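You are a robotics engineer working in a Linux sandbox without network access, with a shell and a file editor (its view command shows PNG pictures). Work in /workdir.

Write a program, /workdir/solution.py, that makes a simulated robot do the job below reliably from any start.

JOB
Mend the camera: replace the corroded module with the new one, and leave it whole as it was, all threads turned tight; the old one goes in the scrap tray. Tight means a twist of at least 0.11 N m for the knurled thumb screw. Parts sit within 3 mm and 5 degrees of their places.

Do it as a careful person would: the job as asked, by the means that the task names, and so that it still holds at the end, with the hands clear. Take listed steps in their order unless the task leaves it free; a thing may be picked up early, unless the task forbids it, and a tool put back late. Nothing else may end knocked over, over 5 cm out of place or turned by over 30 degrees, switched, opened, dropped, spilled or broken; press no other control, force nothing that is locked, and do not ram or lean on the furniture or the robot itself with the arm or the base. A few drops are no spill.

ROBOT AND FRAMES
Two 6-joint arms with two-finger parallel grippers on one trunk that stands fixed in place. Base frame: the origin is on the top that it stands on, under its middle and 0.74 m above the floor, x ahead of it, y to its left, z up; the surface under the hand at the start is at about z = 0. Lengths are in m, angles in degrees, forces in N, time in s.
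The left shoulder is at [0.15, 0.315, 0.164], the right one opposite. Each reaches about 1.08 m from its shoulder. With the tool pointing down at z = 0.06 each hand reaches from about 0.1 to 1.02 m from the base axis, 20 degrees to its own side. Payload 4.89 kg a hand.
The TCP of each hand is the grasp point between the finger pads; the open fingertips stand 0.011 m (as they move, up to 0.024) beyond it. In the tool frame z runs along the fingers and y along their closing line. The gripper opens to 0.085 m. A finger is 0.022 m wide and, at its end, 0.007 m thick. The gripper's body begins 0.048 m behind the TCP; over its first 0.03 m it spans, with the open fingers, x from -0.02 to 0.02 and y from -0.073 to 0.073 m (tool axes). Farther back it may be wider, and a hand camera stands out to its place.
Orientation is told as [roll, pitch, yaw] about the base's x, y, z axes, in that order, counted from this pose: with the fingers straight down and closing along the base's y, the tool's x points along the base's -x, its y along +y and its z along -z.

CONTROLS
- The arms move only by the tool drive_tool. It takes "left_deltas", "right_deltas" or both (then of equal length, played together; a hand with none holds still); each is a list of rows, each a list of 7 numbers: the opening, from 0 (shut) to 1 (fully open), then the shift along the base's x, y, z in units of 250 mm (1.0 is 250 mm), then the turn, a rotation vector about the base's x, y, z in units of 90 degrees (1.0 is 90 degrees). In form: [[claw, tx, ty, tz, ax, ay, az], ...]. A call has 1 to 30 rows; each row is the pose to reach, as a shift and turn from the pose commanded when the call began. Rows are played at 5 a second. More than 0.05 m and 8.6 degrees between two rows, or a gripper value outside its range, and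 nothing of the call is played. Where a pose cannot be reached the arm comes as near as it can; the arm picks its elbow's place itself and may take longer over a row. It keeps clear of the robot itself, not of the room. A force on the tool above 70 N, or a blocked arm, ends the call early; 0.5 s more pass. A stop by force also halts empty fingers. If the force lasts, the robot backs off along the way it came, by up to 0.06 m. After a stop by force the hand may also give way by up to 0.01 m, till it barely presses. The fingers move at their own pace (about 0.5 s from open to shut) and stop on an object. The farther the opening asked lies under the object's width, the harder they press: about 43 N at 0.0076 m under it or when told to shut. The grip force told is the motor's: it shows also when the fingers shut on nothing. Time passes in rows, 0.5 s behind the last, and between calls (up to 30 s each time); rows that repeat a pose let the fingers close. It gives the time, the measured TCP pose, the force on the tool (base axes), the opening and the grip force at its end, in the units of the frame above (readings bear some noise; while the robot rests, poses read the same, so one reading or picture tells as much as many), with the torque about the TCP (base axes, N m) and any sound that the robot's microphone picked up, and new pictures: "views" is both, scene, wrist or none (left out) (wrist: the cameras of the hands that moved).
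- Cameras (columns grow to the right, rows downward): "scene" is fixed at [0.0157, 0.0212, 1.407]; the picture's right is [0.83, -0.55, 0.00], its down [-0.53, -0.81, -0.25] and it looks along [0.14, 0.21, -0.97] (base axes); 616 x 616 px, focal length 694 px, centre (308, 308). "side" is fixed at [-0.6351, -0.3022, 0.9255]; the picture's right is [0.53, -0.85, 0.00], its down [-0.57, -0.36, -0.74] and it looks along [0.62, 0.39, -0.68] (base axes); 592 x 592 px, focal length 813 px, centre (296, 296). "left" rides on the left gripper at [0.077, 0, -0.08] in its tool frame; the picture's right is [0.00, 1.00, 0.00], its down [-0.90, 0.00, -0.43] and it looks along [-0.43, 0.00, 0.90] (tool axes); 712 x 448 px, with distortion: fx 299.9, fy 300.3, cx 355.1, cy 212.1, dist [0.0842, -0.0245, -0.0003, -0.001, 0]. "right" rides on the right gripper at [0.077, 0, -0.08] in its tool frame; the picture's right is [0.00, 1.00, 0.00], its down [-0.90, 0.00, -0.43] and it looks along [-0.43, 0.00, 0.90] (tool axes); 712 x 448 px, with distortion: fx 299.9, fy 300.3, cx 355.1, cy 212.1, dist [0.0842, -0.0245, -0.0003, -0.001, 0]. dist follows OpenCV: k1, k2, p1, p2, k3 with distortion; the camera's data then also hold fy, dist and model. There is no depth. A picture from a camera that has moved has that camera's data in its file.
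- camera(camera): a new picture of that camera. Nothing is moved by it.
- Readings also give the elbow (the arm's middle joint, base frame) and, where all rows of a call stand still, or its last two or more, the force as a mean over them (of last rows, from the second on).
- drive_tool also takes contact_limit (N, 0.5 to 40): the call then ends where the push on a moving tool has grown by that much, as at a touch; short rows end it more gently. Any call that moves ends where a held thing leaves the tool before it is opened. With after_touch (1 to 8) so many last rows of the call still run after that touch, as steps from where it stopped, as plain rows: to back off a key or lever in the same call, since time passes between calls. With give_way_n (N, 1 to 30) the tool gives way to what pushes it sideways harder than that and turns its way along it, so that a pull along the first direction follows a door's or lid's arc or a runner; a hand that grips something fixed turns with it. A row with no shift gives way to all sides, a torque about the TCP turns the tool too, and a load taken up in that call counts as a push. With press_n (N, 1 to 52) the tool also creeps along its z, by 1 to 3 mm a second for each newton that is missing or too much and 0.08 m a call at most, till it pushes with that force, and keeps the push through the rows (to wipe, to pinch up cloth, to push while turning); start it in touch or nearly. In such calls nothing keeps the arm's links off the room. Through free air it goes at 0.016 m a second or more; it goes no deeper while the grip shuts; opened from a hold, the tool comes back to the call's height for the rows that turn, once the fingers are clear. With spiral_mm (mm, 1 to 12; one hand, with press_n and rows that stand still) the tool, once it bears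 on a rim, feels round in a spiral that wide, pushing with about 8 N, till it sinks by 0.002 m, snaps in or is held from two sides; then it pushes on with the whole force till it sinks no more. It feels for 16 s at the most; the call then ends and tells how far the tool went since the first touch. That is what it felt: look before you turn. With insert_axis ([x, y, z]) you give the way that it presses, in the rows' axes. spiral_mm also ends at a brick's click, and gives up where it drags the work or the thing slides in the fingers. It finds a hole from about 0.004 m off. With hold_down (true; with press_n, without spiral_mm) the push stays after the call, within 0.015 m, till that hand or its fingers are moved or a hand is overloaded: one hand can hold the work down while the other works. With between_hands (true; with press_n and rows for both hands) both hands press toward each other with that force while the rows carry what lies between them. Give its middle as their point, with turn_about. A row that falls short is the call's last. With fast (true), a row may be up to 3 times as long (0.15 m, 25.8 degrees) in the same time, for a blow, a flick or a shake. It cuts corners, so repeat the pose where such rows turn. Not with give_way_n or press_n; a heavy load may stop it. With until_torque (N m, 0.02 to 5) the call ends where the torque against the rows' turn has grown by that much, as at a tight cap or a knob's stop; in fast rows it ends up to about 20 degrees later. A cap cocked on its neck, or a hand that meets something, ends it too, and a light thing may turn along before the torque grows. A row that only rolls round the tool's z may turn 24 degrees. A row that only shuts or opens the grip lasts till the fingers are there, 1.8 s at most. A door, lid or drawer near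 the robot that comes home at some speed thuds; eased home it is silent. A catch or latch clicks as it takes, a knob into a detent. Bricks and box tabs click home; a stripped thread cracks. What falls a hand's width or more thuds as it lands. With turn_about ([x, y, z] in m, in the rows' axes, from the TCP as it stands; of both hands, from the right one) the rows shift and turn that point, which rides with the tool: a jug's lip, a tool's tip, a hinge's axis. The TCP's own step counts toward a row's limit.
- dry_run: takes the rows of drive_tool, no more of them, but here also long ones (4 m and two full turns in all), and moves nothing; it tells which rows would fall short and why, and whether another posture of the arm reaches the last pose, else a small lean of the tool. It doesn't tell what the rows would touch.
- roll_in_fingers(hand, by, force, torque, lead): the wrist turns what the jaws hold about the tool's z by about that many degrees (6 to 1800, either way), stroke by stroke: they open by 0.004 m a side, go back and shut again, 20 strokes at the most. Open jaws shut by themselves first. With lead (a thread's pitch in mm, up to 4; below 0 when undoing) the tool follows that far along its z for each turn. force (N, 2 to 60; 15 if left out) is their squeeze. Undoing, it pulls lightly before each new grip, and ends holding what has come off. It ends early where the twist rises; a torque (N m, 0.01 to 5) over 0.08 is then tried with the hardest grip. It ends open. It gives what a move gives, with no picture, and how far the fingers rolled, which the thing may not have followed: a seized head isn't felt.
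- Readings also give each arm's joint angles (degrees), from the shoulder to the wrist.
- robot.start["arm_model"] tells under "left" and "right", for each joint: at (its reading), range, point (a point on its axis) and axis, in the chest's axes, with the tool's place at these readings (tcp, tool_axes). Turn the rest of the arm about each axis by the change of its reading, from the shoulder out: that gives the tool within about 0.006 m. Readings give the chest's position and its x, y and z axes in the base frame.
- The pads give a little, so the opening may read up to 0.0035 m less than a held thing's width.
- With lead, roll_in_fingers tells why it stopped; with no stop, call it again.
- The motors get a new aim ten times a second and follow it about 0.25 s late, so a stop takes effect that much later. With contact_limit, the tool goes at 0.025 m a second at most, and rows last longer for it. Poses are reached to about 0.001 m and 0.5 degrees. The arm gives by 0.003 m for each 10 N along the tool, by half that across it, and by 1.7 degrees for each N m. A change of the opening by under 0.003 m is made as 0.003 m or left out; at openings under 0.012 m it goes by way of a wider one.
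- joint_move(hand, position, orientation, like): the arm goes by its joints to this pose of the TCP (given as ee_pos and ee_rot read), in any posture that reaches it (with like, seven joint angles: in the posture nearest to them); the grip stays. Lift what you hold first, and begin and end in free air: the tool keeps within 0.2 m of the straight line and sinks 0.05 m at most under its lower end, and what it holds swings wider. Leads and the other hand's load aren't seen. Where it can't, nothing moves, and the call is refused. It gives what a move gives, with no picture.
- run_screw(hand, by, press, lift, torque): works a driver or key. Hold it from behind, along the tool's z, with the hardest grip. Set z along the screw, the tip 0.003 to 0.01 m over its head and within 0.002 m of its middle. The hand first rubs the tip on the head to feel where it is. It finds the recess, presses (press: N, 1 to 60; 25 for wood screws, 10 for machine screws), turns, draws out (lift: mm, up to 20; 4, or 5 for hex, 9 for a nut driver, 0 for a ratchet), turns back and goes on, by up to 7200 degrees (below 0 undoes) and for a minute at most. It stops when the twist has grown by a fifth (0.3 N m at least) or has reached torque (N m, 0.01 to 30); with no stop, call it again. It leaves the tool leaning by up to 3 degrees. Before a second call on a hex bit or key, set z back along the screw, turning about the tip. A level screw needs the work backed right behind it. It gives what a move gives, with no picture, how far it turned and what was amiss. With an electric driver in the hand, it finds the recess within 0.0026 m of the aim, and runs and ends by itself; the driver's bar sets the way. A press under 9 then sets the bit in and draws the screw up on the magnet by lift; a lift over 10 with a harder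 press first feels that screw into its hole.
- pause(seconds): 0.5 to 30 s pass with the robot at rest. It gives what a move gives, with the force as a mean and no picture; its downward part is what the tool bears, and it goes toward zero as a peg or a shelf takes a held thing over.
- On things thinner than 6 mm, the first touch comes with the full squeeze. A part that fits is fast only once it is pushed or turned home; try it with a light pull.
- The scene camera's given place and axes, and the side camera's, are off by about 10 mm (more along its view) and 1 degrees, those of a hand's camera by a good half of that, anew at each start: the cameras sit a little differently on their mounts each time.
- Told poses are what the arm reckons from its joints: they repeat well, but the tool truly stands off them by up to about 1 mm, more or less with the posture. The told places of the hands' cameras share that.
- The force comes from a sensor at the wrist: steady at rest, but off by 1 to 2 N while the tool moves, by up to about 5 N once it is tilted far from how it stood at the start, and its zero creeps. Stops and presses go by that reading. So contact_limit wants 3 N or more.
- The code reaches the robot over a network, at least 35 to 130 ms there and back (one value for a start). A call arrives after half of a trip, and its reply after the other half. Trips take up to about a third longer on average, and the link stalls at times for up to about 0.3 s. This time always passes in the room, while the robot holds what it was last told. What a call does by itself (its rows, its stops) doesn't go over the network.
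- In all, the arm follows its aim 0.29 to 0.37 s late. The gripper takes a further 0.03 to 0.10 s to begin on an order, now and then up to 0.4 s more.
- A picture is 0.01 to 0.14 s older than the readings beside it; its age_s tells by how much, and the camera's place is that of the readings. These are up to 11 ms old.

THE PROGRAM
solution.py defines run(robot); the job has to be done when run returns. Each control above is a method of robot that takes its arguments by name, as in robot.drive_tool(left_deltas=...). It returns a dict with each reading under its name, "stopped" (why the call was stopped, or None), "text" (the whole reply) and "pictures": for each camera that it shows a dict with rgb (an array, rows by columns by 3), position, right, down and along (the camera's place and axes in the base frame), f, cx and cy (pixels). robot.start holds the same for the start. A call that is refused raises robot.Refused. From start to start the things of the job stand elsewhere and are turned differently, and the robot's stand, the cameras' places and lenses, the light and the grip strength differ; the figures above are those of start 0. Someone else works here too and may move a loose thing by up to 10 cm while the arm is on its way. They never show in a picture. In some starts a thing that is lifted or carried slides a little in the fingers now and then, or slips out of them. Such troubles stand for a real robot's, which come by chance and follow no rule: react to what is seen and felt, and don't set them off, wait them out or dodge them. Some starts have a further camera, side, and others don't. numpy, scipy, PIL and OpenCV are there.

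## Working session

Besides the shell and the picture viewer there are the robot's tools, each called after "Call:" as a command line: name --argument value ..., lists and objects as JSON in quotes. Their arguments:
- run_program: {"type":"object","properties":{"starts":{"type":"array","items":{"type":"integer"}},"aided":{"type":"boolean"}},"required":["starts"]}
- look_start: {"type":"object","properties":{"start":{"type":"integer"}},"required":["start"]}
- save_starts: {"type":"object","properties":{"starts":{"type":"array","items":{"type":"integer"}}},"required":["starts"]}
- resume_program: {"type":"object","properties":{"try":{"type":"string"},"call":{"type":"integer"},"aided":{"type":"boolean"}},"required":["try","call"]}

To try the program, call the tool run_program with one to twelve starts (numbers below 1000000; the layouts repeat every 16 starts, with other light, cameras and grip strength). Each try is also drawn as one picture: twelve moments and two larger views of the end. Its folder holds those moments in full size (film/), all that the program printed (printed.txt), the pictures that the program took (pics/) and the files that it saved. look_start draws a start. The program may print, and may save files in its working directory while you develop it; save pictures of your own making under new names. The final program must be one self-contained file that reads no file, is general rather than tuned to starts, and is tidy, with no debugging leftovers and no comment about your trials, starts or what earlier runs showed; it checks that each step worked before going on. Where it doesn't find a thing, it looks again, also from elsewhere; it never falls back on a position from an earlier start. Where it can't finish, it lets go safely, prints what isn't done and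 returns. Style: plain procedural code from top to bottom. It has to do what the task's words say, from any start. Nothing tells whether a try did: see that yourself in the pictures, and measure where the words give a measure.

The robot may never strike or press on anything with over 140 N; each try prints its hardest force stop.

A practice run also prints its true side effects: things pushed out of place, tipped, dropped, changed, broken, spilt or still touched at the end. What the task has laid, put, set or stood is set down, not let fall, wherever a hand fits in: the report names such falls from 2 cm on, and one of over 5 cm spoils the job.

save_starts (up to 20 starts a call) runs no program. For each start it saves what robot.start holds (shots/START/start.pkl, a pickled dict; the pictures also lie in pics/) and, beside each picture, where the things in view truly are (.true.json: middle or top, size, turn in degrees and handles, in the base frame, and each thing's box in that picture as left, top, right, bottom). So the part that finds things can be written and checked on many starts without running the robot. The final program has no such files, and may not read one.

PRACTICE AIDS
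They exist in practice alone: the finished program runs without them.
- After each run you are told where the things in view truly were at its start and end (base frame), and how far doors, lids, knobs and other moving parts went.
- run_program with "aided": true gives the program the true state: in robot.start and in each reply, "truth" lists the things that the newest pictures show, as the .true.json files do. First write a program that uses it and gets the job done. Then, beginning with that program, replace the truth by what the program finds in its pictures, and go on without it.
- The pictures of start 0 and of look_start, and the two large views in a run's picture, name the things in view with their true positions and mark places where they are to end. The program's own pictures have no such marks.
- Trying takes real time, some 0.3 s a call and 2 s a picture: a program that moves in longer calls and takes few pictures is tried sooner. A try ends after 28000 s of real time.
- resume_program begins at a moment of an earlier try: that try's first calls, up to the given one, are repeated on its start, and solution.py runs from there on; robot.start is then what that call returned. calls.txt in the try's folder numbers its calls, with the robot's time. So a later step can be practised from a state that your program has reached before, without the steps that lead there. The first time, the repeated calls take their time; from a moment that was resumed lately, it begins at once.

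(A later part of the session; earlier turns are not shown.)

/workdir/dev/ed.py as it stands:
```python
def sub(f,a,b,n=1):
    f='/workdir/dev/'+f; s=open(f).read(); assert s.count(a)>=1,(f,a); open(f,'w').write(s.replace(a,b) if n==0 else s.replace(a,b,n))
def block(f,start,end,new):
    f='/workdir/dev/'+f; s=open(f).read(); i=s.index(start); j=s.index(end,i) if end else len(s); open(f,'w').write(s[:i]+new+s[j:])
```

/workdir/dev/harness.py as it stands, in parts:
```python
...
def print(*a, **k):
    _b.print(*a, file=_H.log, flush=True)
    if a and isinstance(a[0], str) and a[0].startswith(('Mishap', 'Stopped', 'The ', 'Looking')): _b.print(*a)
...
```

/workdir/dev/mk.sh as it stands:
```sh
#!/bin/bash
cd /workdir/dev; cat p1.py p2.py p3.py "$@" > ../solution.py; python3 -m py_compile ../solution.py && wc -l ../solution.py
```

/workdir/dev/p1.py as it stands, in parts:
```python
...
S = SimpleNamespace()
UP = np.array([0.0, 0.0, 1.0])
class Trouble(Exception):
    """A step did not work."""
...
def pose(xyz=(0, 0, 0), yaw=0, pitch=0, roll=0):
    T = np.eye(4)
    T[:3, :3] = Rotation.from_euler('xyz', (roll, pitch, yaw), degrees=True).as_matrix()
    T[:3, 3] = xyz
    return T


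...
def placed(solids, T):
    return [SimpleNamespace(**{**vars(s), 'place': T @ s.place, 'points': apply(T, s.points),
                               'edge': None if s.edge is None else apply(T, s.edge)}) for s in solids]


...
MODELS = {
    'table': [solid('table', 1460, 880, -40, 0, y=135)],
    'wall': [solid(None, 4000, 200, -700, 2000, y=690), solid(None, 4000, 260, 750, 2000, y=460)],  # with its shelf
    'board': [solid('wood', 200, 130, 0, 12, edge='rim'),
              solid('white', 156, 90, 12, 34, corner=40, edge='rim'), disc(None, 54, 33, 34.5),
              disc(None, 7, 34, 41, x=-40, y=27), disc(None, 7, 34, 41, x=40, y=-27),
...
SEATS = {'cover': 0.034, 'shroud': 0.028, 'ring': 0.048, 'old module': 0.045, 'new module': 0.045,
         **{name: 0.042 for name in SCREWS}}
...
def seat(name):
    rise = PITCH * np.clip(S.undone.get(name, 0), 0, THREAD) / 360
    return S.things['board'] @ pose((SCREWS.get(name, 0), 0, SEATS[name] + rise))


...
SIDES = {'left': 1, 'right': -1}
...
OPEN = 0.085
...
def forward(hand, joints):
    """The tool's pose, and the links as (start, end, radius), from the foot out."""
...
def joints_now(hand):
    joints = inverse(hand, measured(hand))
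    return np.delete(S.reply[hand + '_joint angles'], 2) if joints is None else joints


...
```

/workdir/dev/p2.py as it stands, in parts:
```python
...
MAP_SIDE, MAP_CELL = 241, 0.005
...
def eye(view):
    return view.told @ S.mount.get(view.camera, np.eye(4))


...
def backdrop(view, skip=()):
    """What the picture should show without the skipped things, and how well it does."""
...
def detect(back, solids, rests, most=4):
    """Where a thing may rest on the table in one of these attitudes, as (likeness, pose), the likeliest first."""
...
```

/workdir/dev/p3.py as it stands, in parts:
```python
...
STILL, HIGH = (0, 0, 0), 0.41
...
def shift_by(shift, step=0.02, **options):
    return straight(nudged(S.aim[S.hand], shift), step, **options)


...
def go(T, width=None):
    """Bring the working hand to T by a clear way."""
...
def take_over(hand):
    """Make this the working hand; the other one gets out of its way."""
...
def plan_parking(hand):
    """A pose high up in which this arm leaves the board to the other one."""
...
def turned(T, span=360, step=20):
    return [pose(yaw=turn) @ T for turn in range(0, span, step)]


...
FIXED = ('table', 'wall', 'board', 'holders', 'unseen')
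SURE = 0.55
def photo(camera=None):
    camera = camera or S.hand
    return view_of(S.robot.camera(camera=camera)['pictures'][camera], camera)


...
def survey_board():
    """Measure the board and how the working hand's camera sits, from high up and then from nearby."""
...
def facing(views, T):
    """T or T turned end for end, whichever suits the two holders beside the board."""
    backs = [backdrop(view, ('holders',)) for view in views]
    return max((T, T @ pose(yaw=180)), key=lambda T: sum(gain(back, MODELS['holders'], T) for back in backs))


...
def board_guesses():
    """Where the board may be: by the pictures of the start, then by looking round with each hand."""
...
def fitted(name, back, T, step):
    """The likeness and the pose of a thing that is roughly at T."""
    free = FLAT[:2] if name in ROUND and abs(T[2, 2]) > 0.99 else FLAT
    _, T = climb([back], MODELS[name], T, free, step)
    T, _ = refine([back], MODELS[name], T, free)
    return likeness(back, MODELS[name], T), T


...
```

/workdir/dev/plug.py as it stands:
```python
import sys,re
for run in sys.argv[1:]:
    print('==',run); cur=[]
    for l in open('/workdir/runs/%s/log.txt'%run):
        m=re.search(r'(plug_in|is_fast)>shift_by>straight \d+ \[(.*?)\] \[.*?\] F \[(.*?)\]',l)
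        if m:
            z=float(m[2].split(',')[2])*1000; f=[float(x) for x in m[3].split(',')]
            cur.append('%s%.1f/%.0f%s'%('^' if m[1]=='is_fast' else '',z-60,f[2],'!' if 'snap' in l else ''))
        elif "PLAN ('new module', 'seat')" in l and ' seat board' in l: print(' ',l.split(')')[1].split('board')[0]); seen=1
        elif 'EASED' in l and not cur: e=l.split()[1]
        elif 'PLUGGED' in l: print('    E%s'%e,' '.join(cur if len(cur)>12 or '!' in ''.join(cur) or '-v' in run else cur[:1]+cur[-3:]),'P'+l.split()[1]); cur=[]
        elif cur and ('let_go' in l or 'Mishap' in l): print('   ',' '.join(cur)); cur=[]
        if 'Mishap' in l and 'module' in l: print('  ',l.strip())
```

```bash
cd /workdir; cat > /tmp/e.py <<'E'
exec(open('/workdir/dev/ed.py').read())
block('p3.py','def board_guesses():','def fitted(','''def board_guesses():
    """Where the board may be: by the pictures of the start, then by looking round a little with each hand."""
    solids, views = MODELS['board'] + placed(MODELS['cover'], pose((0, 0, SEATS['cover']))), S.first_views
    for swing, hand in product((30, -30, 0), SIDES):
        S.things = {'stand': np.eye(4)}
        found = [entry for view in views for entry in detect(backdrop(view), solids, turned(np.eye(4), 180, 30))]
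        like, T = max(found, key=lambda entry: entry[0], default=(0, None))
        if like > SURE:
            yield facing(views, T)
        S.hand = hand
        go(forward(hand, S.parked[hand] + (swing, 0, 0, 0, 0, -swing))[0], OPEN)
        views = [photo(), photo('scene')]


def find_bench():
    """Find and measure the board, and leave it to the nearer arm."""
    for hand in SIDES:
        S.hand = hand
        shift_by(max(HIGH - S.aim[hand][2, 3], 0) * UP, 0.035)
        S.parked[hand] = joints_now(hand)
    for T in board_guesses():
        S.things.update({name: T for name in FIXED})
        S.things.update({name: seat(name) for name in SEATS if name != 'new module'})
        near, far = S.hands = sorted(SIDES, key=lambda hand: norm(S.base[hand] - T[:3, 3]))
        S.hand, S.map_centre, S.map = near, T[:3, 3], np.zeros(MAP_SIDE ** 2, int)
        try:
            survey_board()
        except Trouble as trouble:
            print('Looking again:', trouble)
            go(forward(near, S.parked[near])[0])
            continue
        S.parked[near] = joints_now(near)
        S.parked[far] = plan_parking(far)
        S.parked[near] = plan_parking(near)
        if np.abs(S.parked[far] - joints_now(far)).max() > 3:
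            S.hand = far
            take_over(near)
        return
    raise Trouble('the camera was not found')


''')
E
python3 /tmp/e.py; cat dev/mocks.sh; W=230 dev/mocks.sh
```

```text
#!/bin/bash
export OMP_NUM_THREADS=1; cd /workdir
(timeout 570 python3 dev/mock.py 0 1 2 3 4 5 6 7 "$@" > /tmp/m1.txt 2>&1 &  timeout 570 python3 dev/mock.py 8 9 10 11 12 13 14 15 "$@" > /tmp/m2.txt 2>&1; wait); cat /tmp/m1.txt /tmp/m2.txt | sed 's/Not done.*//; s/Mishap: /M:/g; s/np.float64//g' | cut -c1-${W:-260}
0 OK t=814 calls=419 looks=54 cpu=25 lef:l45 rig:l45 old:l45 new:l65 new:l7 lef:l45 rig:l45 {'hit board': (226, (-0.007))}
1 OK t=799 calls=408 looks=55 cpu=27 lef:r45 rig:r45 new:r90 new:r45 new:r7 lef:r45 rig:r45 {'hit board': (229, (-0.007))}
2 OK t=1040 calls=507 looks=72 cpu=40 lef:l45 rig:l45 rin:l45 new:l55 new:l7 rin:r20 lef:l55 lef:l45 rig:l45 {'hit board': (265, (-0.007))}
3 OK t=813 calls=411 looks=55 cpu=27 lef:r45 rig:r45 new:r90e new:r45 new:r7 lef:r55 rig:r45 {'hit board': (230, (-0.007))}
4 OK t=807 calls=407 looks=57 cpu=26 lef:r45 rig:r45 new:r60 new:r7 lef:r45 rig:r45 {'hit board': (213, (-0.007))}
5 OK t=798 calls=407 looks=51 cpu=23 lef:r45 rig:r45 new:r45 new:r7 lef:r45 rig:r45 {'hit board': (222, (-0.007))}
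6 OK t=826 calls=422 looks=54 cpu=24 lef:r45 rig:r45 new:r45 new:r7 lef:r45 rig:r45 {'hit board': (228, (-0.007))}
7 OK t=792 calls=396 looks=54 cpu=25 lef:r45 rig:r45 new:r60 new:r7 lef:r45 rig:r45 {'hit board': (212, (-0.007))}
8 OK t=815 calls=422 looks=58 cpu=29 lef:r45 rig:r45 new:r90e new:r45 new:r7 lef:r45 rig:r45 {'hit board': (234, (-0.007))}
9 OK t=792 calls=397 looks=51 cpu=24 lef:r45 rig:r45 new:r55 new:r7 lef:r45 rig:r45 {'hit board': (218, (-0.007))}
10 OK t=848 calls=438 looks=61 cpu=31 lef:r45 lef:r45 rig:r45 new:r90e new:r60 new:r7 lef:r45 rig:r45 {'force': 74, 'hit board': (253, (-0.007))} M:the right arm was held up on its way
11 OK t=814 calls=419 looks=58 cpu=30 lef:l45 rig:l45 new:l90 new:l45 new:l7 lef:l45 rig:l45 {'hit board': (232, (-0.007))}
12 OK t=755 calls=390 looks=51 cpu=23 lef:l45 rig:l45 new:l60 new:l7 lef:l45 rig:l45 {'hit board': (211, (-0.007))}
13 OK t=796 calls=402 looks=55 cpu=26 lef:l45 rig:l55 new:l55 new:l7 lef:l45 rig:l55 {'hit board': (225, (-0.007))}
14 OK t=860 calls=438 looks=57 cpu=25 lef:r45 rig:r45 rig:r45 new:r60 new:r7 lef:r45 rig:r45 rig:r45 {'force': 317, 'hit board': (233, (-0.007))} M:the right arm was held up on its way M:the right arm was held up on its way
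15 OK t=939 calls=485 looks=54 cpu=35 lef:r45 rig:r45 new:r45 lef:r45 rig:r45 {'hit board': (267, (-0.007))}
```

```bash
cd /workdir; dev/mk.sh harness.py
```

```text
1943 ../solution.py
```

Call:
run_program --starts '[88,125,131,100,101,102,110,104,109,143,146,112]' --aided true

```text
start 88: the program ran to its end; ended at 948 s after 425 calls; force stops 0; side effects: none; picture: runs/043_start88/film.png
truly, at the start (base frame, m): infrared lamp ring middle [0.19, -0.235, 0.053], turned -45.0 degrees; lens shroud middle [0.19, -0.235, 0.046], turned -45.0 degrees; dome cover middle [0.19, -0.235, 0.062], turned -45.0 degrees; new module middle [0.162, -0.467, 0.015], turned 56.0 degrees; knurled thumb screw middle [0.146, -0.191, 0.043], turned -45.0 degrees; knurled thumb screw middle [0.233, -0.279, 0.043], turned -45.0 degrees; corroded module middle [0.19, -0.235, 0.045], turned -45.0 degrees; scrap top [0.464, -0.325, 0.004], turned -44.0 degrees; leaflet middle [0.448, 0.015, 0.133], turned -61.0 degrees; scrap tray middle [0.464, -0.325, 0.013], turned -44.0 degrees
truly, at the end (base frame, m): infrared lamp ring middle [0.189, -0.235, 0.053], turned -45.0 degrees; lens shroud middle [0.19, -0.235, 0.046], turned -44.0 degrees; dome cover middle [0.189, -0.235, 0.062], turned -45.0 degrees; new module middle [0.19, -0.235, 0.045], turned 135.0 degrees; knurled thumb screw middle [0.146, -0.191, 0.043], turned 85.0 degrees; knurled thumb screw middle [0.233, -0.279, 0.043], turned 83.0 degrees; corroded module middle [0.464, -0.325, 0.025], turned -75.0 degrees; scrap top [0.464, -0.325, 0.004], turned -44.0 degrees; leaflet middle [0.448, 0.015, 0.133], turned -61.0 degrees; scrap tray middle [0.464, -0.325, 0.013], turned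 -44.0 degrees
The right thumb screw is tightened to 0.18 N m.
The left thumb screw is tightened to 0.17 N m.
The camera is mended.

start 125: the program ran to its end; ended at 1078 s after 524 calls; force stops 0; side effects: none; picture: runs/043_start125/film.png
truly, at the start (base frame, m): infrared lamp ring middle [0.225, 0.27, 0.053], turned -135.0 degrees; lens shroud middle [0.225, 0.27, 0.046], turned -135.0 degrees; dome cover middle [0.225, 0.27, 0.062], turned -135.0 degrees; new module middle [0.026, 0.268, 0.015], turned -101.0 degrees; knurled thumb screw middle [0.269, 0.314, 0.043], turned -135.0 degrees; knurled thumb screw middle [0.181, 0.226, 0.043], turned -135.0 degrees; corroded module middle [0.225, 0.27, 0.045], turned -135.0 degrees; scrap top [0.128, 0.077, 0.004], turned -142.0 degrees; leaflet middle [0.439, 0.095, 0.133], turned -127.0 degrees; scrap tray middle [0.128, 0.077, 0.013], turned -142.0 degrees
truly, at the end (base frame, m): infrared lamp ring middle [0.225, 0.27, 0.053], turned -135.0 degrees; lens shroud middle [0.225, 0.27, 0.046], turned -136.0 degrees; dome cover middle [0.225, 0.27, 0.062], turned -135.0 degrees; new module middle [0.225, 0.27, 0.045], turned 45.0 degrees; knurled thumb screw middle [0.269, 0.314, 0.043], turned 53.0 degrees; knurled thumb screw middle [0.181, 0.226, 0.043], turned -41.0 degrees; corroded module middle [0.13, 0.078, 0.025], turned 165.0 degrees; scrap top [0.129, 0.077, 0.004], turned -142.0 degrees; leaflet middle [0.439, 0.095, 0.133], turned -127.0 degrees; scrap tray middle [0.129, 0.077, 0.013], turned -142.0 degrees
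Mishap: the cover slipped out of the fingers
Mishap: the new module does not go into its place
The right thumb screw is tightened to 0.21 N m.
The left thumb screw is tightened to 0.25 N m.
The camera is mended.

start 131: the program ran to its end; ended at 1021 s after 480 calls; force stops 0; side effects: none; picture: runs/043_start131/film.png
truly, at the start (base frame, m): infrared lamp ring middle [0.225, -0.27, 0.053], turned -45.0 degrees; lens shroud middle [0.225, -0.27, 0.046], turned -45.0 degrees; dome cover middle [0.225, -0.27, 0.062], turned -45.0 degrees; new module middle [0.185, -0.408, 0.015], turned -97.0 degrees; knurled thumb screw middle [0.181, -0.226, 0.043], turned -45.0 degrees; knurled thumb screw middle [0.269, -0.314, 0.043], turned -45.0 degrees; corroded module middle [0.225, -0.27, 0.045], turned -45.0 degrees; scrap top [0.517, -0.373, 0.004], turned -78.0 degrees; leaflet middle [0.327, -0.007, 0.133], turned -49.0 degrees; scrap tray middle [0.517, -0.373, 0.013], turned -78.0 degrees
truly, at the end (base frame, m): infrared lamp ring middle [0.225, -0.27, 0.053], turned -45.0 degrees; lens shroud middle [0.224, -0.27, 0.046], turned -47.0 degrees; dome cover middle [0.225, -0.27, 0.062], turned -45.0 degrees; new module middle [0.225, -0.27, 0.045], turned 136.0 degrees; knurled thumb screw middle [0.181, -0.226, 0.043], turned 67.0 degrees; knurled thumb screw middle [0.269, -0.314, 0.043], turned 92.0 degrees; corroded module middle [0.517, -0.373, 0.025], turned -15.0 degrees; scrap top [0.518, -0.373, 0.004], turned -78.0 degrees; leaflet middle [0.327, -0.007, 0.133], turned -49.0 degrees; scrap tray middle [0.518, -0.373, 0.013], turned -78.0 degrees
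The right thumb screw is tightened to 0.19 N m.
The left thumb screw is tightened to 0.18 N m.
The camera is mended.

start 100: the program ran to its end; ended at 1104 s after 503 calls; force stops 0; side effects: none; picture: runs/043_start100/film.png
truly, at the start (base frame, m): infrared lamp ring middle [0.225, -0.27, 0.053], turned -45.0 degrees; lens shroud middle [0.225, -0.27, 0.046], turned -45.0 degrees; dome cover middle [0.225, -0.27, 0.062], turned -45.0 degrees; new module middle [0.356, -0.221, 0.015], turned 115.0 degrees; knurled thumb screw middle [0.181, -0.226, 0.043], turned -45.0 degrees; knurled thumb screw middle [0.269, -0.314, 0.043], turned -45.0 degrees; corroded module middle [0.225, -0.27, 0.045], turned -45.0 degrees; scrap top [0.462, -0.394, 0.004], turned -26.0 degrees; leaflet middle [0.469, -0.037, 0.133], turned -50.0 degrees; scrap tray middle [0.462, -0.394, 0.013], turned -26.0 degrees
truly, at the end (base frame, m): infrared lamp ring middle [0.225, -0.271, 0.053], turned -37.0 degrees; lens shroud middle [0.224, -0.27, 0.046], turned -45.0 degrees; dome cover middle [0.225, -0.27, 0.062], turned -45.0 degrees; new module middle [0.225, -0.27, 0.045], turned 135.0 degrees; knurled thumb screw middle [0.181, -0.226, 0.043], turned 106.0 degrees; knurled thumb screw middle [0.269, -0.314, 0.043], turned 95.0 degrees; corroded module middle [0.462, -0.394, 0.025], turned -45.0 degrees; scrap top [0.462, -0.394, 0.004], turned -26.0 degrees; leaflet middle [0.469, -0.037, 0.133], turned -50.0 degrees; scrap tray middle [0.462, -0.394, 0.013], turned -26.0 degrees
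Mishap: the new module slipped out of the fingers
Mishap: the fingers missed the ring
The right thumb screw is tightened to 0.19 N m.
The left thumb screw is tightened to 0.21 N m.
The camera is mended.

start 101: the program ran to its end; ended at 913 s after 417 calls; force stops 0; side effects: none; picture: runs/043_start101/film.png
truly, at the start (base frame, m): infrared lamp ring middle [0.26, -0.305, 0.053], turned -45.0 degrees; lens shroud middle [0.26, -0.305, 0.046], turned -45.0 degrees; dome cover middle [0.26, -0.305, 0.062], turned -45.0 degrees; new module middle [0.151, -0.5, 0.015], turned -62.0 degrees; knurled thumb screw middle [0.216, -0.262, 0.043], turned -45.0 degrees; knurled thumb screw middle [0.304, -0.349, 0.043], turned -45.0 degrees; corroded module middle [0.26, -0.305, 0.045], turned -45.0 degrees; scrap top [0.506, -0.405, 0.004], turned -111.0 degrees; leaflet middle [0.468, -0.042, 0.133], turned -44.0 degrees; scrap tray middle [0.506, -0.405, 0.013], turned -111.0 degrees
truly, at the end (base frame, m): infrared lamp ring middle [0.26, -0.305, 0.053], turned -46.0 degrees; lens shroud middle [0.26, -0.305, 0.046], turned -45.0 degrees; dome cover middle [0.26, -0.305, 0.062], turned -45.0 degrees; new module middle [0.26, -0.306, 0.045], turned 135.0 degrees; knurled thumb screw middle [0.216, -0.262, 0.043], turned 39.0 degrees; knurled thumb screw middle [0.304, -0.349, 0.043], turned 84.0 degrees; corroded module middle [0.507, -0.405, 0.025], turned -45.0 degrees; scrap top [0.506, -0.405, 0.004], turned -111.0 degrees; leaflet middle [0.468, -0.042, 0.133], turned -44.0 degrees; scrap tray middle [0.506, -0.405, 0.013], turned -111.0 degrees
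The right thumb screw is tightened to 0.26 N m.
The left thumb screw is tightened to 0.19 N m.
The camera is mended.

start 102: the program ran to its end; ended at 1004 s after 446 calls; force stops 0; side effects: none; picture: runs/043_start102/film.png
truly, at the start (base frame, m): infrared lamp ring middle [0.26, -0.306, 0.053], turned -45.0 degrees; lens shroud middle [0.26, -0.306, 0.046], turned -45.0 degrees; dome cover middle [0.26, -0.306, 0.062], turned -45.0 degrees; new module middle [0.248, -0.494, 0.015], turned -58.0 degrees; knurled thumb screw middle [0.216, -0.262, 0.043], turned -45.0 degrees; knurled thumb screw middle [0.304, -0.349, 0.043], turned -45.0 degrees; corroded module middle [0.26, -0.306, 0.045], turned -45.0 degrees; scrap top [0.571, -0.441, 0.004], turned -77.0 degrees; leaflet middle [0.35, 0.017, 0.133], turned -45.0 degrees
truly, at the end (base frame, m): infrared lamp ring middle [0.26, -0.306, 0.053], turned -46.0 degrees; lens shroud middle [0.26, -0.305, 0.046], turned -45.0 degrees; dome cover middle [0.26, -0.306, 0.062], turned -45.0 degrees; new module middle [0.26, -0.306, 0.045], turned 135.0 degrees; knurled thumb screw middle [0.216, -0.262, 0.043], turned 142.0 degrees; knurled thumb screw middle [0.304, -0.349, 0.043], turned 89.0 degrees; corroded module middle [0.57, -0.44, 0.025], turned -75.0 degrees; scrap top [0.571, -0.441, 0.004], turned -77.0 degrees; leaflet middle [0.35, 0.017, 0.133], turned -45.0 degrees; scrap tray middle [0.571, -0.441, 0.013], turned -77.0 degrees
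Mishap: the fingers missed the ring
The right thumb screw is tightened to 0.22 N m.
The left thumb screw is tightened to 0.17 N m.
The camera is mended.

start 110: the program ran to its end; ended at 909 s after 417 calls; force stops 0; side effects: none; picture: runs/043_start110/film.png
truly, at the start (base frame, m): infrared lamp ring middle [0.19, -0.235, 0.053], turned -45.0 degrees; lens shroud middle [0.19, -0.235, 0.046], turned -45.0 degrees; dome cover middle [0.19, -0.235, 0.062], turned -45.0 degrees; new module middle [0.259, -0.35, 0.017], turned 115.0 degrees; knurled thumb screw middle [0.146, -0.191, 0.043], turned -45.0 degrees; knurled thumb screw middle [0.233, -0.279, 0.043], turned -45.0 degrees; corroded module middle [0.19, -0.235, 0.045], turned -45.0 degrees; scrap top [0.401, -0.342, 0.004], turned -44.0 degrees; leaflet middle [0.405, 0.018, 0.133], turned -51.0 degrees; scrap tray middle [0.401, -0.342, 0.013], turned -44.0 degrees
truly, at the end (base frame, m): infrared lamp ring middle [0.19, -0.235, 0.053], turned -45.0 degrees; lens shroud middle [0.19, -0.235, 0.046], turned -45.0 degrees; dome cover middle [0.19, -0.235, 0.062], turned -45.0 degrees; new module middle [0.19, -0.235, 0.045], turned 135.0 degrees; knurled thumb screw middle [0.146, -0.191, 0.043], turned 61.0 degrees; knurled thumb screw middle [0.233, -0.279, 0.043], turned 77.0 degrees; corroded module middle [0.402, -0.342, 0.025], turned -45.0 degrees; scrap top [0.401, -0.342, 0.004], turned -44.0 degrees; scrap tray middle [0.401, -0.342, 0.013], turned -44.0 degrees; leaflet middle [0.405, 0.018, 0.133], turned -51.0 degrees
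The right thumb screw is tightened to 0.19 N m.
The left thumb screw is tightened to 0.17 N m.
The camera is mended.

start 104: the program ran to its end; ended at 971 s after 477 calls; force stops 0; side effects: none; picture: runs/043_start104/film.png
truly, at the start (base frame, m): infrared lamp ring middle [0.19, -0.235, 0.053], turned -45.0 degrees; lens shroud middle [0.19, -0.235, 0.046], turned -45.0 degrees; dome cover middle [0.19, -0.235, 0.062], turned -45.0 degrees; new module middle [0.162, -0.467, 0.015], turned 56.0 degrees; knurled thumb screw middle [0.146, -0.191, 0.043], turned -45.0 degrees; knurled thumb screw middle [0.233, -0.279, 0.043], turned -45.0 degrees; corroded module middle [0.19, -0.235, 0.045], turned -45.0 degrees; scrap top [0.464, -0.325, 0.004], turned -44.0 degrees; leaflet middle [0.448, 0.015, 0.133], turned -61.0 degrees; scrap tray middle [0.464, -0.325, 0.013], turned -44.0 degrees
truly, at the end (base frame, m): infrared lamp ring middle [0.189, -0.235, 0.053], turned -45.0 degrees; lens shroud middle [0.189, -0.234, 0.046], turned -44.0 degrees; dome cover middle [0.19, -0.235, 0.062], turned -45.0 degrees; new module middle [0.19, -0.235, 0.045], turned -45.0 degrees; knurled thumb screw middle [0.146, -0.191, 0.043], turned 76.0 degrees; knurled thumb screw middle [0.233, -0.279, 0.043], turned 76.0 degrees; corroded module middle [0.465, -0.325, 0.025], turned -75.0 degrees; scrap top [0.464, -0.325, 0.004], turned -44.0 degrees; leaflet middle [0.448, 0.015, 0.133], turned -61.0 degrees; scrap tray middle [0.464, -0.325, 0.013], turned -44.0 degrees
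The right thumb screw is tightened to 0.21 N m.
The left thumb screw is tightened to 0.21 N m.
The camera is mended.

start 109: the program ran to its end; ended at 1156 s after 582 calls; force stops 0; side effects: none; picture: runs/043_start109/film.png
truly, at the start (base frame, m): infrared lamp ring middle [0.225, 0.27, 0.053], turned -135.0 degrees; lens shroud middle [0.225, 0.27, 0.046], turned -135.0 degrees; dome cover middle [0.225, 0.27, 0.062], turned -135.0 degrees; new module middle [0.026, 0.268, 0.015], turned -101.0 degrees; knurled thumb screw middle [0.269, 0.314, 0.043], turned -135.0 degrees; knurled thumb screw middle [0.181, 0.226, 0.043], turned -135.0 degrees; corroded module middle [0.225, 0.27, 0.045], turned -135.0 degrees; scrap top [0.128, 0.077, 0.004], turned -142.0 degrees; leaflet middle [0.439, 0.094, 0.133], turned -127.0 degrees; scrap tray middle [0.128, 0.077, 0.013], turned -142.0 degrees
truly, at the end (base frame, m): infrared lamp ring middle [0.225, 0.271, 0.053], turned -135.0 degrees; lens shroud middle [0.225, 0.27, 0.046], turned -135.0 degrees; dome cover middle [0.225, 0.27, 0.062], turned -135.0 degrees; new module middle [0.225, 0.27, 0.045], turned -135.0 degrees; knurled thumb screw middle [0.269, 0.314, 0.043], turned -13.0 degrees; knurled thumb screw middle [0.181, 0.226, 0.043], turned 20.0 degrees; corroded module middle [0.129, 0.079, 0.025], turned 165.0 degrees; scrap top [0.129, 0.077, 0.004], turned -142.0 degrees; leaflet middle [0.439, 0.094, 0.133], turned -127.0 degrees; scrap tray middle [0.129, 0.077, 0.013], turned -142.0 degrees
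Mishap: the new module does not go into its place
The right thumb screw is tightened to 0.23 N m.
The left thumb screw is tightened to 0.30 N m.
The camera is mended.

start 143: the program ran to its end; ended at 1130 s after 513 calls; force stops 0; side effects: none; picture: runs/043_start143/film.png
truly, at the start (base frame, m): infrared lamp ring middle [0.032, -0.15, 0.053], turned 90.0 degrees; lens shroud middle [0.032, -0.15, 0.046], turned 90.0 degrees; dome cover middle [0.032, -0.15, 0.062], turned 90.0 degrees; new module middle [-0.063, 0.101, 0.015], turned 125.0 degrees; knurled thumb screw middle [0.032, -0.212, 0.043], turned 90.0 degrees; knurled thumb screw middle [0.032, -0.088, 0.043], turned 90.0 degrees; corroded module middle [0.032, -0.15, 0.045], turned 90.0 degrees; scrap top [0.206, -0.02, 0.004], turned 63.0 degrees; scrap tray middle [0.206, -0.02, 0.013], turned 63.0 degrees
truly, at the end (base frame, m): infrared lamp ring middle [0.032, -0.149, 0.053], turned 90.0 degrees; lens shroud middle [0.032, -0.15, 0.046], turned 90.0 degrees; dome cover middle [0.032, -0.15, 0.062], turned 90.0 degrees; new module middle [0.032, -0.15, 0.045], turned 90.0 degrees; knurled thumb screw middle [0.032, -0.212, 0.043], turned -178.0 degrees; knurled thumb screw middle [0.032, -0.088, 0.043], turned -74.0 degrees; corroded module middle [0.207, -0.019, 0.025], turned 60.0 degrees; scrap top [0.207, -0.02, 0.004], turned 63.0 degrees; scrap tray middle [0.207, -0.02, 0.013], turned 63.0 degrees; leaflet middle [-0.27, -0.062, 0.133], turned 101.0 degrees
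The right thumb screw is tightened to 0.22 N m.
The left thumb screw is tightened to 0.18 N m.
The camera is mended.

start 146: the program ran to its end; ended at 1065 s after 485 calls; force stops 0; side effects: none; picture: runs/043_start146/film.png
truly, at the start (base frame, m): infrared lamp ring middle [0.118, 0.2, 0.053], turned -90.0 degrees; lens shroud middle [0.118, 0.2, 0.046], turned -90.0 degrees; dome cover middle [0.118, 0.2, 0.062], turned -90.0 degrees; new module middle [-0.049, 0.156, 0.015], turned -163.0 degrees; knurled thumb screw middle [0.118, 0.262, 0.043], turned -90.0 degrees; knurled thumb screw middle [0.118, 0.138, 0.043], turned -90.0 degrees; corroded module middle [0.118, 0.2, 0.045], turned -90.0 degrees; scrap top [0.221, -0.018, 0.004], turned -16.0 degrees; leaflet middle [0.356, 0.315, 0.133], turned -70.0 degrees
truly, at the end (base frame, m): infrared lamp ring middle [0.118, 0.2, 0.053], turned -90.0 degrees; lens shroud middle [0.118, 0.2, 0.046], turned -89.0 degrees; dome cover middle [0.118, 0.2, 0.062], turned -90.0 degrees; new module middle [0.118, 0.2, 0.045], turned 90.0 degrees; knurled thumb screw middle [0.118, 0.262, 0.043], turned 24.0 degrees; knurled thumb screw middle [0.118, 0.138, 0.043], turned 51.0 degrees; corroded module middle [0.221, -0.016, 0.025], turned -60.0 degrees; scrap top [0.221, -0.018, 0.004], turned -16.0 degrees; leaflet middle [0.356, 0.315, 0.133], turned -70.0 degrees; scrap tray middle [0.221, -0.018, 0.013], turned -16.0 degrees
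The right thumb screw is tightened to 0.17 N m.
The left thumb screw is tightened to 0.23 N m.
The camera is mended.

start 112: the program ran to its end; ended at 1073 s after 492 calls; force stops 0; side effects: none; picture: runs/043_start112/film.png
truly, at the start (base frame, m): infrared lamp ring middle [0.154, 0.199, 0.053], turned -135.0 degrees; lens shroud middle [0.154, 0.199, 0.046], turned -135.0 degrees; dome cover middle [0.154, 0.199, 0.062], turned -135.0 degrees; new module middle [0.107, 0.282, 0.015], turned -72.0 degrees; knurled thumb screw middle [0.198, 0.243, 0.043], turned -135.0 degrees; knurled thumb screw middle [0.11, 0.156, 0.043], turned -135.0 degrees; corroded module middle [0.154, 0.199, 0.045], turned -135.0 degrees; scrap top [0.06, -0.107, 0.004], turned -136.0 degrees; leaflet middle [0.41, -0.006, 0.133], turned -128.0 degrees
truly, at the end (base frame, m): infrared lamp ring middle [0.155, 0.199, 0.053], turned -135.0 degrees; lens shroud middle [0.154, 0.199, 0.046], turned -135.0 degrees; dome cover middle [0.154, 0.199, 0.062], turned -135.0 degrees; new module middle [0.154, 0.199, 0.045], turned -135.0 degrees; knurled thumb screw middle [0.198, 0.243, 0.043], turned -11.0 degrees; knurled thumb screw middle [0.11, 0.156, 0.043], turned -2.0 degrees; corroded module middle [0.061, -0.107, 0.025], turned -45.0 degrees; scrap top [0.06, -0.107, 0.004], turned -136.0 degrees; leaflet middle [0.41, -0.006, 0.133], turned -128.0 degrees; scrap tray middle [0.06, -0.107, 0.013], turned -136.0 degrees
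Mishap: the tray is not where it was
The right thumb screw is tightened to 0.25 N m.
The left thumb screw is tightened to 0.23 N m.
The camera is mended.
```

```bash
cd /workdir; cp dev/p1.py bak/p1_043.py; cp dev/p2.py bak/p2_043.py; cp dev/p3.py bak/p3_043.py; cat dev/log.sh; for r in 100 102; do echo == $r; grep -n -B16 -A6 "missed the ring" runs/043_start$r/log.txt | cut -c1-230; done
```

```text
#!/bin/bash
# log.sh RUN FROMSTEP TOSTEP : compact log between steps
awk -v a="$2" -v b="$3" '/STEP/{s=$2} (s+0>=a && s+0<b)' /workdir/runs/$1/log.txt | sed -E 's/ head pan,tilt: \[[^]]*\]( \|)?//; s/stopped in row ([0-9]+) \((left|right) hand\): the force on the tool changed.*/TOUCH r\1/; s/; the commanded pose.*//; s/attempt>//; s/shift_by>straight/shift/; s/, /,/g; s/the (left|right) tool went since the first touch/went/; s/ \((left|right) hand\)//' | cut -c1-${4:-210}
== 100
342-   c264 600 r put_in>let_go>set_fingers 3 [0.226, -0.2696, 0.0611] [0.1, 6.5, 44.9] F [0.3, 0.0, 0.4] Tz -0.03 w 0.038 
343-   c265 601 r put_in>draw_back>straight 4 [0.2301, -0.2638, 0.1221] [-0.1, 7.0, 44.9] F [0.2, 0.1, -0.4] Tz -0.05 w 0.038 
344-  c266 pic v041 right ['bring', 'shift_part']
345-  FIT new module like 0.90 [ 225.6 -269.3   45. ] z([0. 0. 1.]) y134.6 moved [0.9 0.9 0. ] [ 0.   0.  -0.3] err [0.6 0.7 0. ] truth [0.225, -0.27, 0.045] yaw 135.0 tilt 1
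346-  STEP 10 call 266
347-Done: fit the new module
348-   c267 604 r look_again>look_at>go 11 [-0.0199, -0.1752, 0.1705] [0.1, -0.1, 45.0] F [-0.2, -0.1, 0.2] Tz -0.04 w 0.0853 
349-  c268 pic v042 right ['look_again', 'look_at']
350-  FIT ring like 0.99 [-1.960e+01 -1.739e+02  1.000e-01] z([0. 0. 1.]) y44.9 moved [0.7 0.9 0. ] [0. 0. 0.] err [1.4 1.1 0.1] truth [-0.021, -0.175, 0.005] yaw 45.0 tilt 0
351-  PLAN ('ring', 'seat') right lean 0 w 0.038 seat board xy [ 0. -0. 48.] 0.1s
352-   c269 606 r attempt>bring>go 4 [-0.0196, -0.1739, 0.0851] [0.1, 0.0, 45.0] F [-0.1, -0.1, 0.2] Tz -0.01 w 0.0492 
353-  c270 pic v043 right ['attempt', 'bring']
354-  FIT ring like 0.99 [-1.970e+01 -1.738e+02  1.000e-01] z([0. 0. 1.]) y44.9 moved [-0.   0.1  0. ] [0. 0. 0.] err [1.3 1.2 0.1] truth [-0.021, -0.175, 0.005] yaw 45.0 tilt 0
355-   c271 608 r shift_part>pick>straight 3 [-0.0197, -0.1741, 0.047] [0.1, 0.0, 45.0] F [-0.2, 0.2, 0.0] Tz -0.01 w 0.0492 
356-   c272 610 r shift_part>pick>straight 9 [-0.0195, -0.1737, 0.0254] [0.1, 0.0, 45.0] F [-0.3, 0.4, 0.5] Tz -0.03 w 0.0492 
357-   c273 612 r shift_part>pick>set_fingers 3 [-0.0195, -0.1737, 0.0254] [0.1, 0.0, 45.0] F [-0.2, 0.2, 0.4] Tz -0.03 w 0.0291 
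358:Mishap: the fingers missed the ring
359-   c274 614 r attempt>recover>set_fingers 3 [-0.0195, -0.1737, 0.0253] [0.1, 0.0, 45.0] F [-0.3, 0.4, 0.3] Tz -0.03 w 0.0372 
360-   c275 616 r recover>shift_by>straight 8 [-0.0198, -0.1737, 0.1501] [0.1, 0.0, 45.0] F [-0.2, 0.4, -0.2] Tz -0.04 w 0.0372 
361-   c276 618 r examine>look_at>go 2 [-0.0197, -0.1741, 0.1598] [0.1, 0.0, 45.0] F [-0.2, 0.3, 0.0] Tz -0.05 w 0.0853 
362-  c277 pic v044 right ['examine', 'look_at']
363-   c278 623 r examine>look_at>go 22 [0.0121, -0.1662, 0.1514] [10.4, -10.5, 156.3] F [1.0, -0.2, -0.3] Tz -0.06 w 0.0853 
364-   c279 626 r examine>look_at>go 9 [0.0231, -0.1617, 0.1519] [-0.1, -19.8, -165.2] F [1.4, -0.4, -1.2] Tz -0.07 w 0.0853 
== 102
307-   c239 552 r put_in>let_go>set_fingers 3 [0.2609, -0.3048, 0.0618] [-0.3, 6.3, 44.8] F [0.0, 0.4, 0.3] Tz 0.0 w 0.0381 
308-   c240 553 r put_in>draw_back>straight 4 [0.2638, -0.2998, 0.1225] [-0.1, 6.7, 44.8] F [-0.3, 0.2, -0.6] Tz -0.04 w 0.0381 
309-  c241 pic v030 right ['bring', 'shift_part']
310-  FIT new module like 0.90 [ 259.5 -305.7   45. ] z([0. 0. 1.]) y-45.1 moved [-0.7  0.1  0. ] [ 0.  0. -0.] err [-0.5  0.3  0. ] truth [0.26, -0.306, 0.045] yaw 135.0 tilt 1
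311-  STEP 10 call 241
312-Done: fit the new module
313-   c242 556 r look_again>look_at>go 8 [0.443, -0.2788, 0.17] [-0.1, 0.2, 30.2] F [-0.6, 0.5, -0.3] Tz -0.02 w 0.0851 
314-  c243 pic v031 right ['look_again', 'look_at']
315-  FIT ring like 0.99 [ 4.421e+02 -2.789e+02  1.000e-01] z([0. 0. 1.]) y-0.0 moved [-0.5  0.   0. ] [0. 0. 0.] err [0.1 0.1 0.1] truth [0.442, -0.279, 0.005] yaw 0.0 tilt 0
316-  PLAN ('ring', 'seat') right lean 0 w 0.038 seat board xy [ 0. -0. 48.] 0.1s
317-   c244 559 r attempt>bring>go 11 [0.442, -0.2789, 0.0845] [0.2, 0.1, 89.8] F [-0.1, 0.3, 0.5] Tz 0.01 w 0.0493 
318-  c245 pic v032 right ['attempt', 'bring']
319-  FIT ring like 0.99 [ 4.415e+02 -2.783e+02  1.000e-01] z([0. 0. 1.]) y-0.0 moved [-0.6  0.6  0. ] [0. 0. 0.] err [-0.5  0.7  0.1] truth [0.442, -0.279, 0.005] yaw 0.0 tilt 0
320-   c246 561 r shift_part>pick>straight 3 [0.4417, -0.2786, 0.0475] [-0.1, -0.1, 89.8] F [-0.3, 0.8, 0.3] Tz 0.0 w 0.0493 
321-   c247 563 r shift_part>pick>straight 9 [0.4415, -0.2785, 0.0257] [-0.1, -0.1, 89.8] F [-0.2, 0.3, 0.3] Tz 0.0 w 0.0493 
322-   c248 565 r shift_part>pick>set_fingers 3 [0.4415, -0.2785, 0.0257] [-0.1, -0.1, 89.8] F [-0.4, 0.0, 0.5] Tz 0.0 w 0.0291 
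323:Mishap: the fingers missed the ring
324-   c249 566 r attempt>recover>set_fingers 3 [0.4415, -0.2786, 0.0257] [-0.1, -0.1, 89.8] F [-0.3, 0.2, 0.5] Tz 0.0 w 0.0372 
325-   c250 569 r recover>shift_by>straight 8 [0.4412, -0.2782, 0.1505] [-0.1, -0.1, 89.8] F [-0.2, -0.1, -0.5] Tz -0.02 w 0.0372 
326-   c251 570 r examine>look_at>go 2 [0.4417, -0.2783, 0.1605] [-0.1, -0.1, 89.8] F [-0.2, 0.4, -0.2] Tz -0.01 w 0.0851 
327-  c252 pic v033 right ['examine', 'look_at']
328-   c253 575 r examine>look_at>go 21 [0.4251, -0.2499, 0.1511] [-10.0, -11.0, -21.2] F [0.6, 0.0, 0.2] Tz -0.02 w 0.0851 
329-   c254 578 r examine>look_at>go 8 [0.4193, -0.2393, 0.1519] [-0.2, -19.9, -59.9] F [-0.2, -0.4, 0.2] Tz 0.02 w 0.0851 
```

```bash
cd /workdir; python3 dev/plug.py $(cd runs; ls -d 043_*) | cut -c1-260
```

```text
== 043_start100
   Mishap: the new module slipped out of the fingers
   right lean 7 w 0.03 seat 
    E4.5 6.0/3 6.0/7 6.0/9 6.0/16 5.9/18 2.8/11! 1.3/12 1.3/15 1.2/22 1.1/24 1.0/29 1.1/6 P-0.5
    ^1.1/-7
== 043_start101
   right lean 7 w 0.03 seat 
    E4.5 6.8/4 6.8/7 6.8/10 6.7/13 6.3/17 6.3/21 6.2/24 2.0/11! 1.9/18 1.9/24 1.8/27 1.8/30 1.9/4 P-0.4
    ^1.9/-2 ^1.9/-5
== 043_start102
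   right lean 7 w 0.03 seat 
    E5.2 7.1/3 7.1/7 7.1/10 6.6/14 6.3/15 4.5/16 4.5/18 4.4/24 1.9/18! 1.8/21 1.8/27 1.7/30 1.8/4 P-0.2
    ^1.8/-2 ^1.8/-6
== 043_start104
   right lean 7 w 0.03 seat 
    E4.8 6.6/3 6.6/6 6.6/13 6.2/13 6.2/15 3.2/11 2.0/10! 1.6/16 1.5/18 1.5/24 1.4/27 1.3/30 1.4/3 P-0.5
    ^1.4/-3 ^1.4/-3 ^1.4/-6
== 043_start109
   left lean 7 w 0.03 seat 
    E6.1 7.5/4 7.5/31 7.3/35 7.2/4 P5.9
    E5.6 7.0/5 6.9/30 6.9/33 6.9/8 P5.5
    E5.7 7.1/4 7.0/29 6.9/34 6.9/9 P5.5
    E5.6 7.0/4 6.9/31 6.8/35 6.9/5 P5.4
    E5.4 6.8/4 6.7/31 6.6/34 6.3/8 P5.2
    E5.2 6.6/4 6.6/31 6.5/35 6.3/6 P5.1
    E4.7 6.1/4 6.1/7 6.1/13 6.1/15 6.1/19 6.1/24 6.1/27 6.1/30 6.1/32 6.0/38 5.9/42 5.3/42 3.7/42 3.2/42 1.4/42 -0.6/42 -0.5/8 P-2.0
   Mishap: the new module does not go into its place
   left lean 7 w 0.03 seat 
    E4.1 6.0/4 6.0/7 6.0/10 5.3/10 3.6/10 3.4/12! 3.3/16 2.0/19 1.9/21 1.8/24 1.7/28 1.6/29 1.5/36 1.6/6 P-0.4
    ^1.6/-4
== 043_start110
   right lean 7 w 0.03 seat 
    E4.6 6.1/3 6.1/7 6.3/9 5.9/15 4.3/14 4.3/15 4.2/18 1.5/17! 1.4/16 1.3/20 1.2/26 1.2/29 1.2/5 P-0.3
    ^1.2/-6
== 043_start112
   left lean 7 w 0.03 seat 
    E4.9 6.0/4 6.0/6 5.9/10 3.9/11 3.9/12 3.9/16 1.4/14! 1.4/16 1.3/24 1.2/25 1.2/29 1.2/7 P0.1
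    ^1.2/-8
== 043_start125
   left lean 7 w 0.03 seat 
   Mishap: the new module does not go into its place
   left lean 7 w 0.03 seat 
    E5.0 6.4/4 6.4/7 6.3/13 6.3/17 6.0/18 4.6/17 2.0/13! 1.3/15 1.2/18 1.2/24 1.1/28 1.1/30 1.1/5 P-0.3
    ^1.1/-2 ^1.2/-4
== 043_start131
   right lean 7 w 0.03 seat 
    E5.0 6.6/3 6.6/6 6.5/12 6.5/15 6.1/16 6.1/21 4.0/19 4.0/24 4.0/27 3.9/30 0.1/26! 0.1/27 -0.1/32 -0.1/4 P-1.6
    ^-0.1/-6
== 043_start143
   right lean 7 w 0.03 seat 
    E4.6 6.8/2 6.8/6 6.8/9 6.8/11 6.4/16 6.4/20 6.4/24 6.3/26 6.3/29 1.9/21! 1.9/25 1.8/29 1.9/4 P-0.4
    ^1.9/-2 ^2.0/-6
== 043_start146
   left lean 7 w 0.03 seat 
    E5.5 7.0/3 6.9/6 6.6/11 6.3/14 6.1/18 6.1/22 6.1/25 4.2/21 4.2/26 4.1/30 1.4/24! 1.3/27 1.2/33 1.2/3 P-0.3
    ^1.2/-4
== 043_start88
   right lean 7 w 0.03 seat 
    E5.3 7.1/3 7.1/6 6.8/11 6.5/14 6.4/18 5.1/17 5.1/20 5.0/23 1.6/18! 1.5/20 1.5/26 1.4/29 1.4/4 P-0.3
    ^1.4/-6
```

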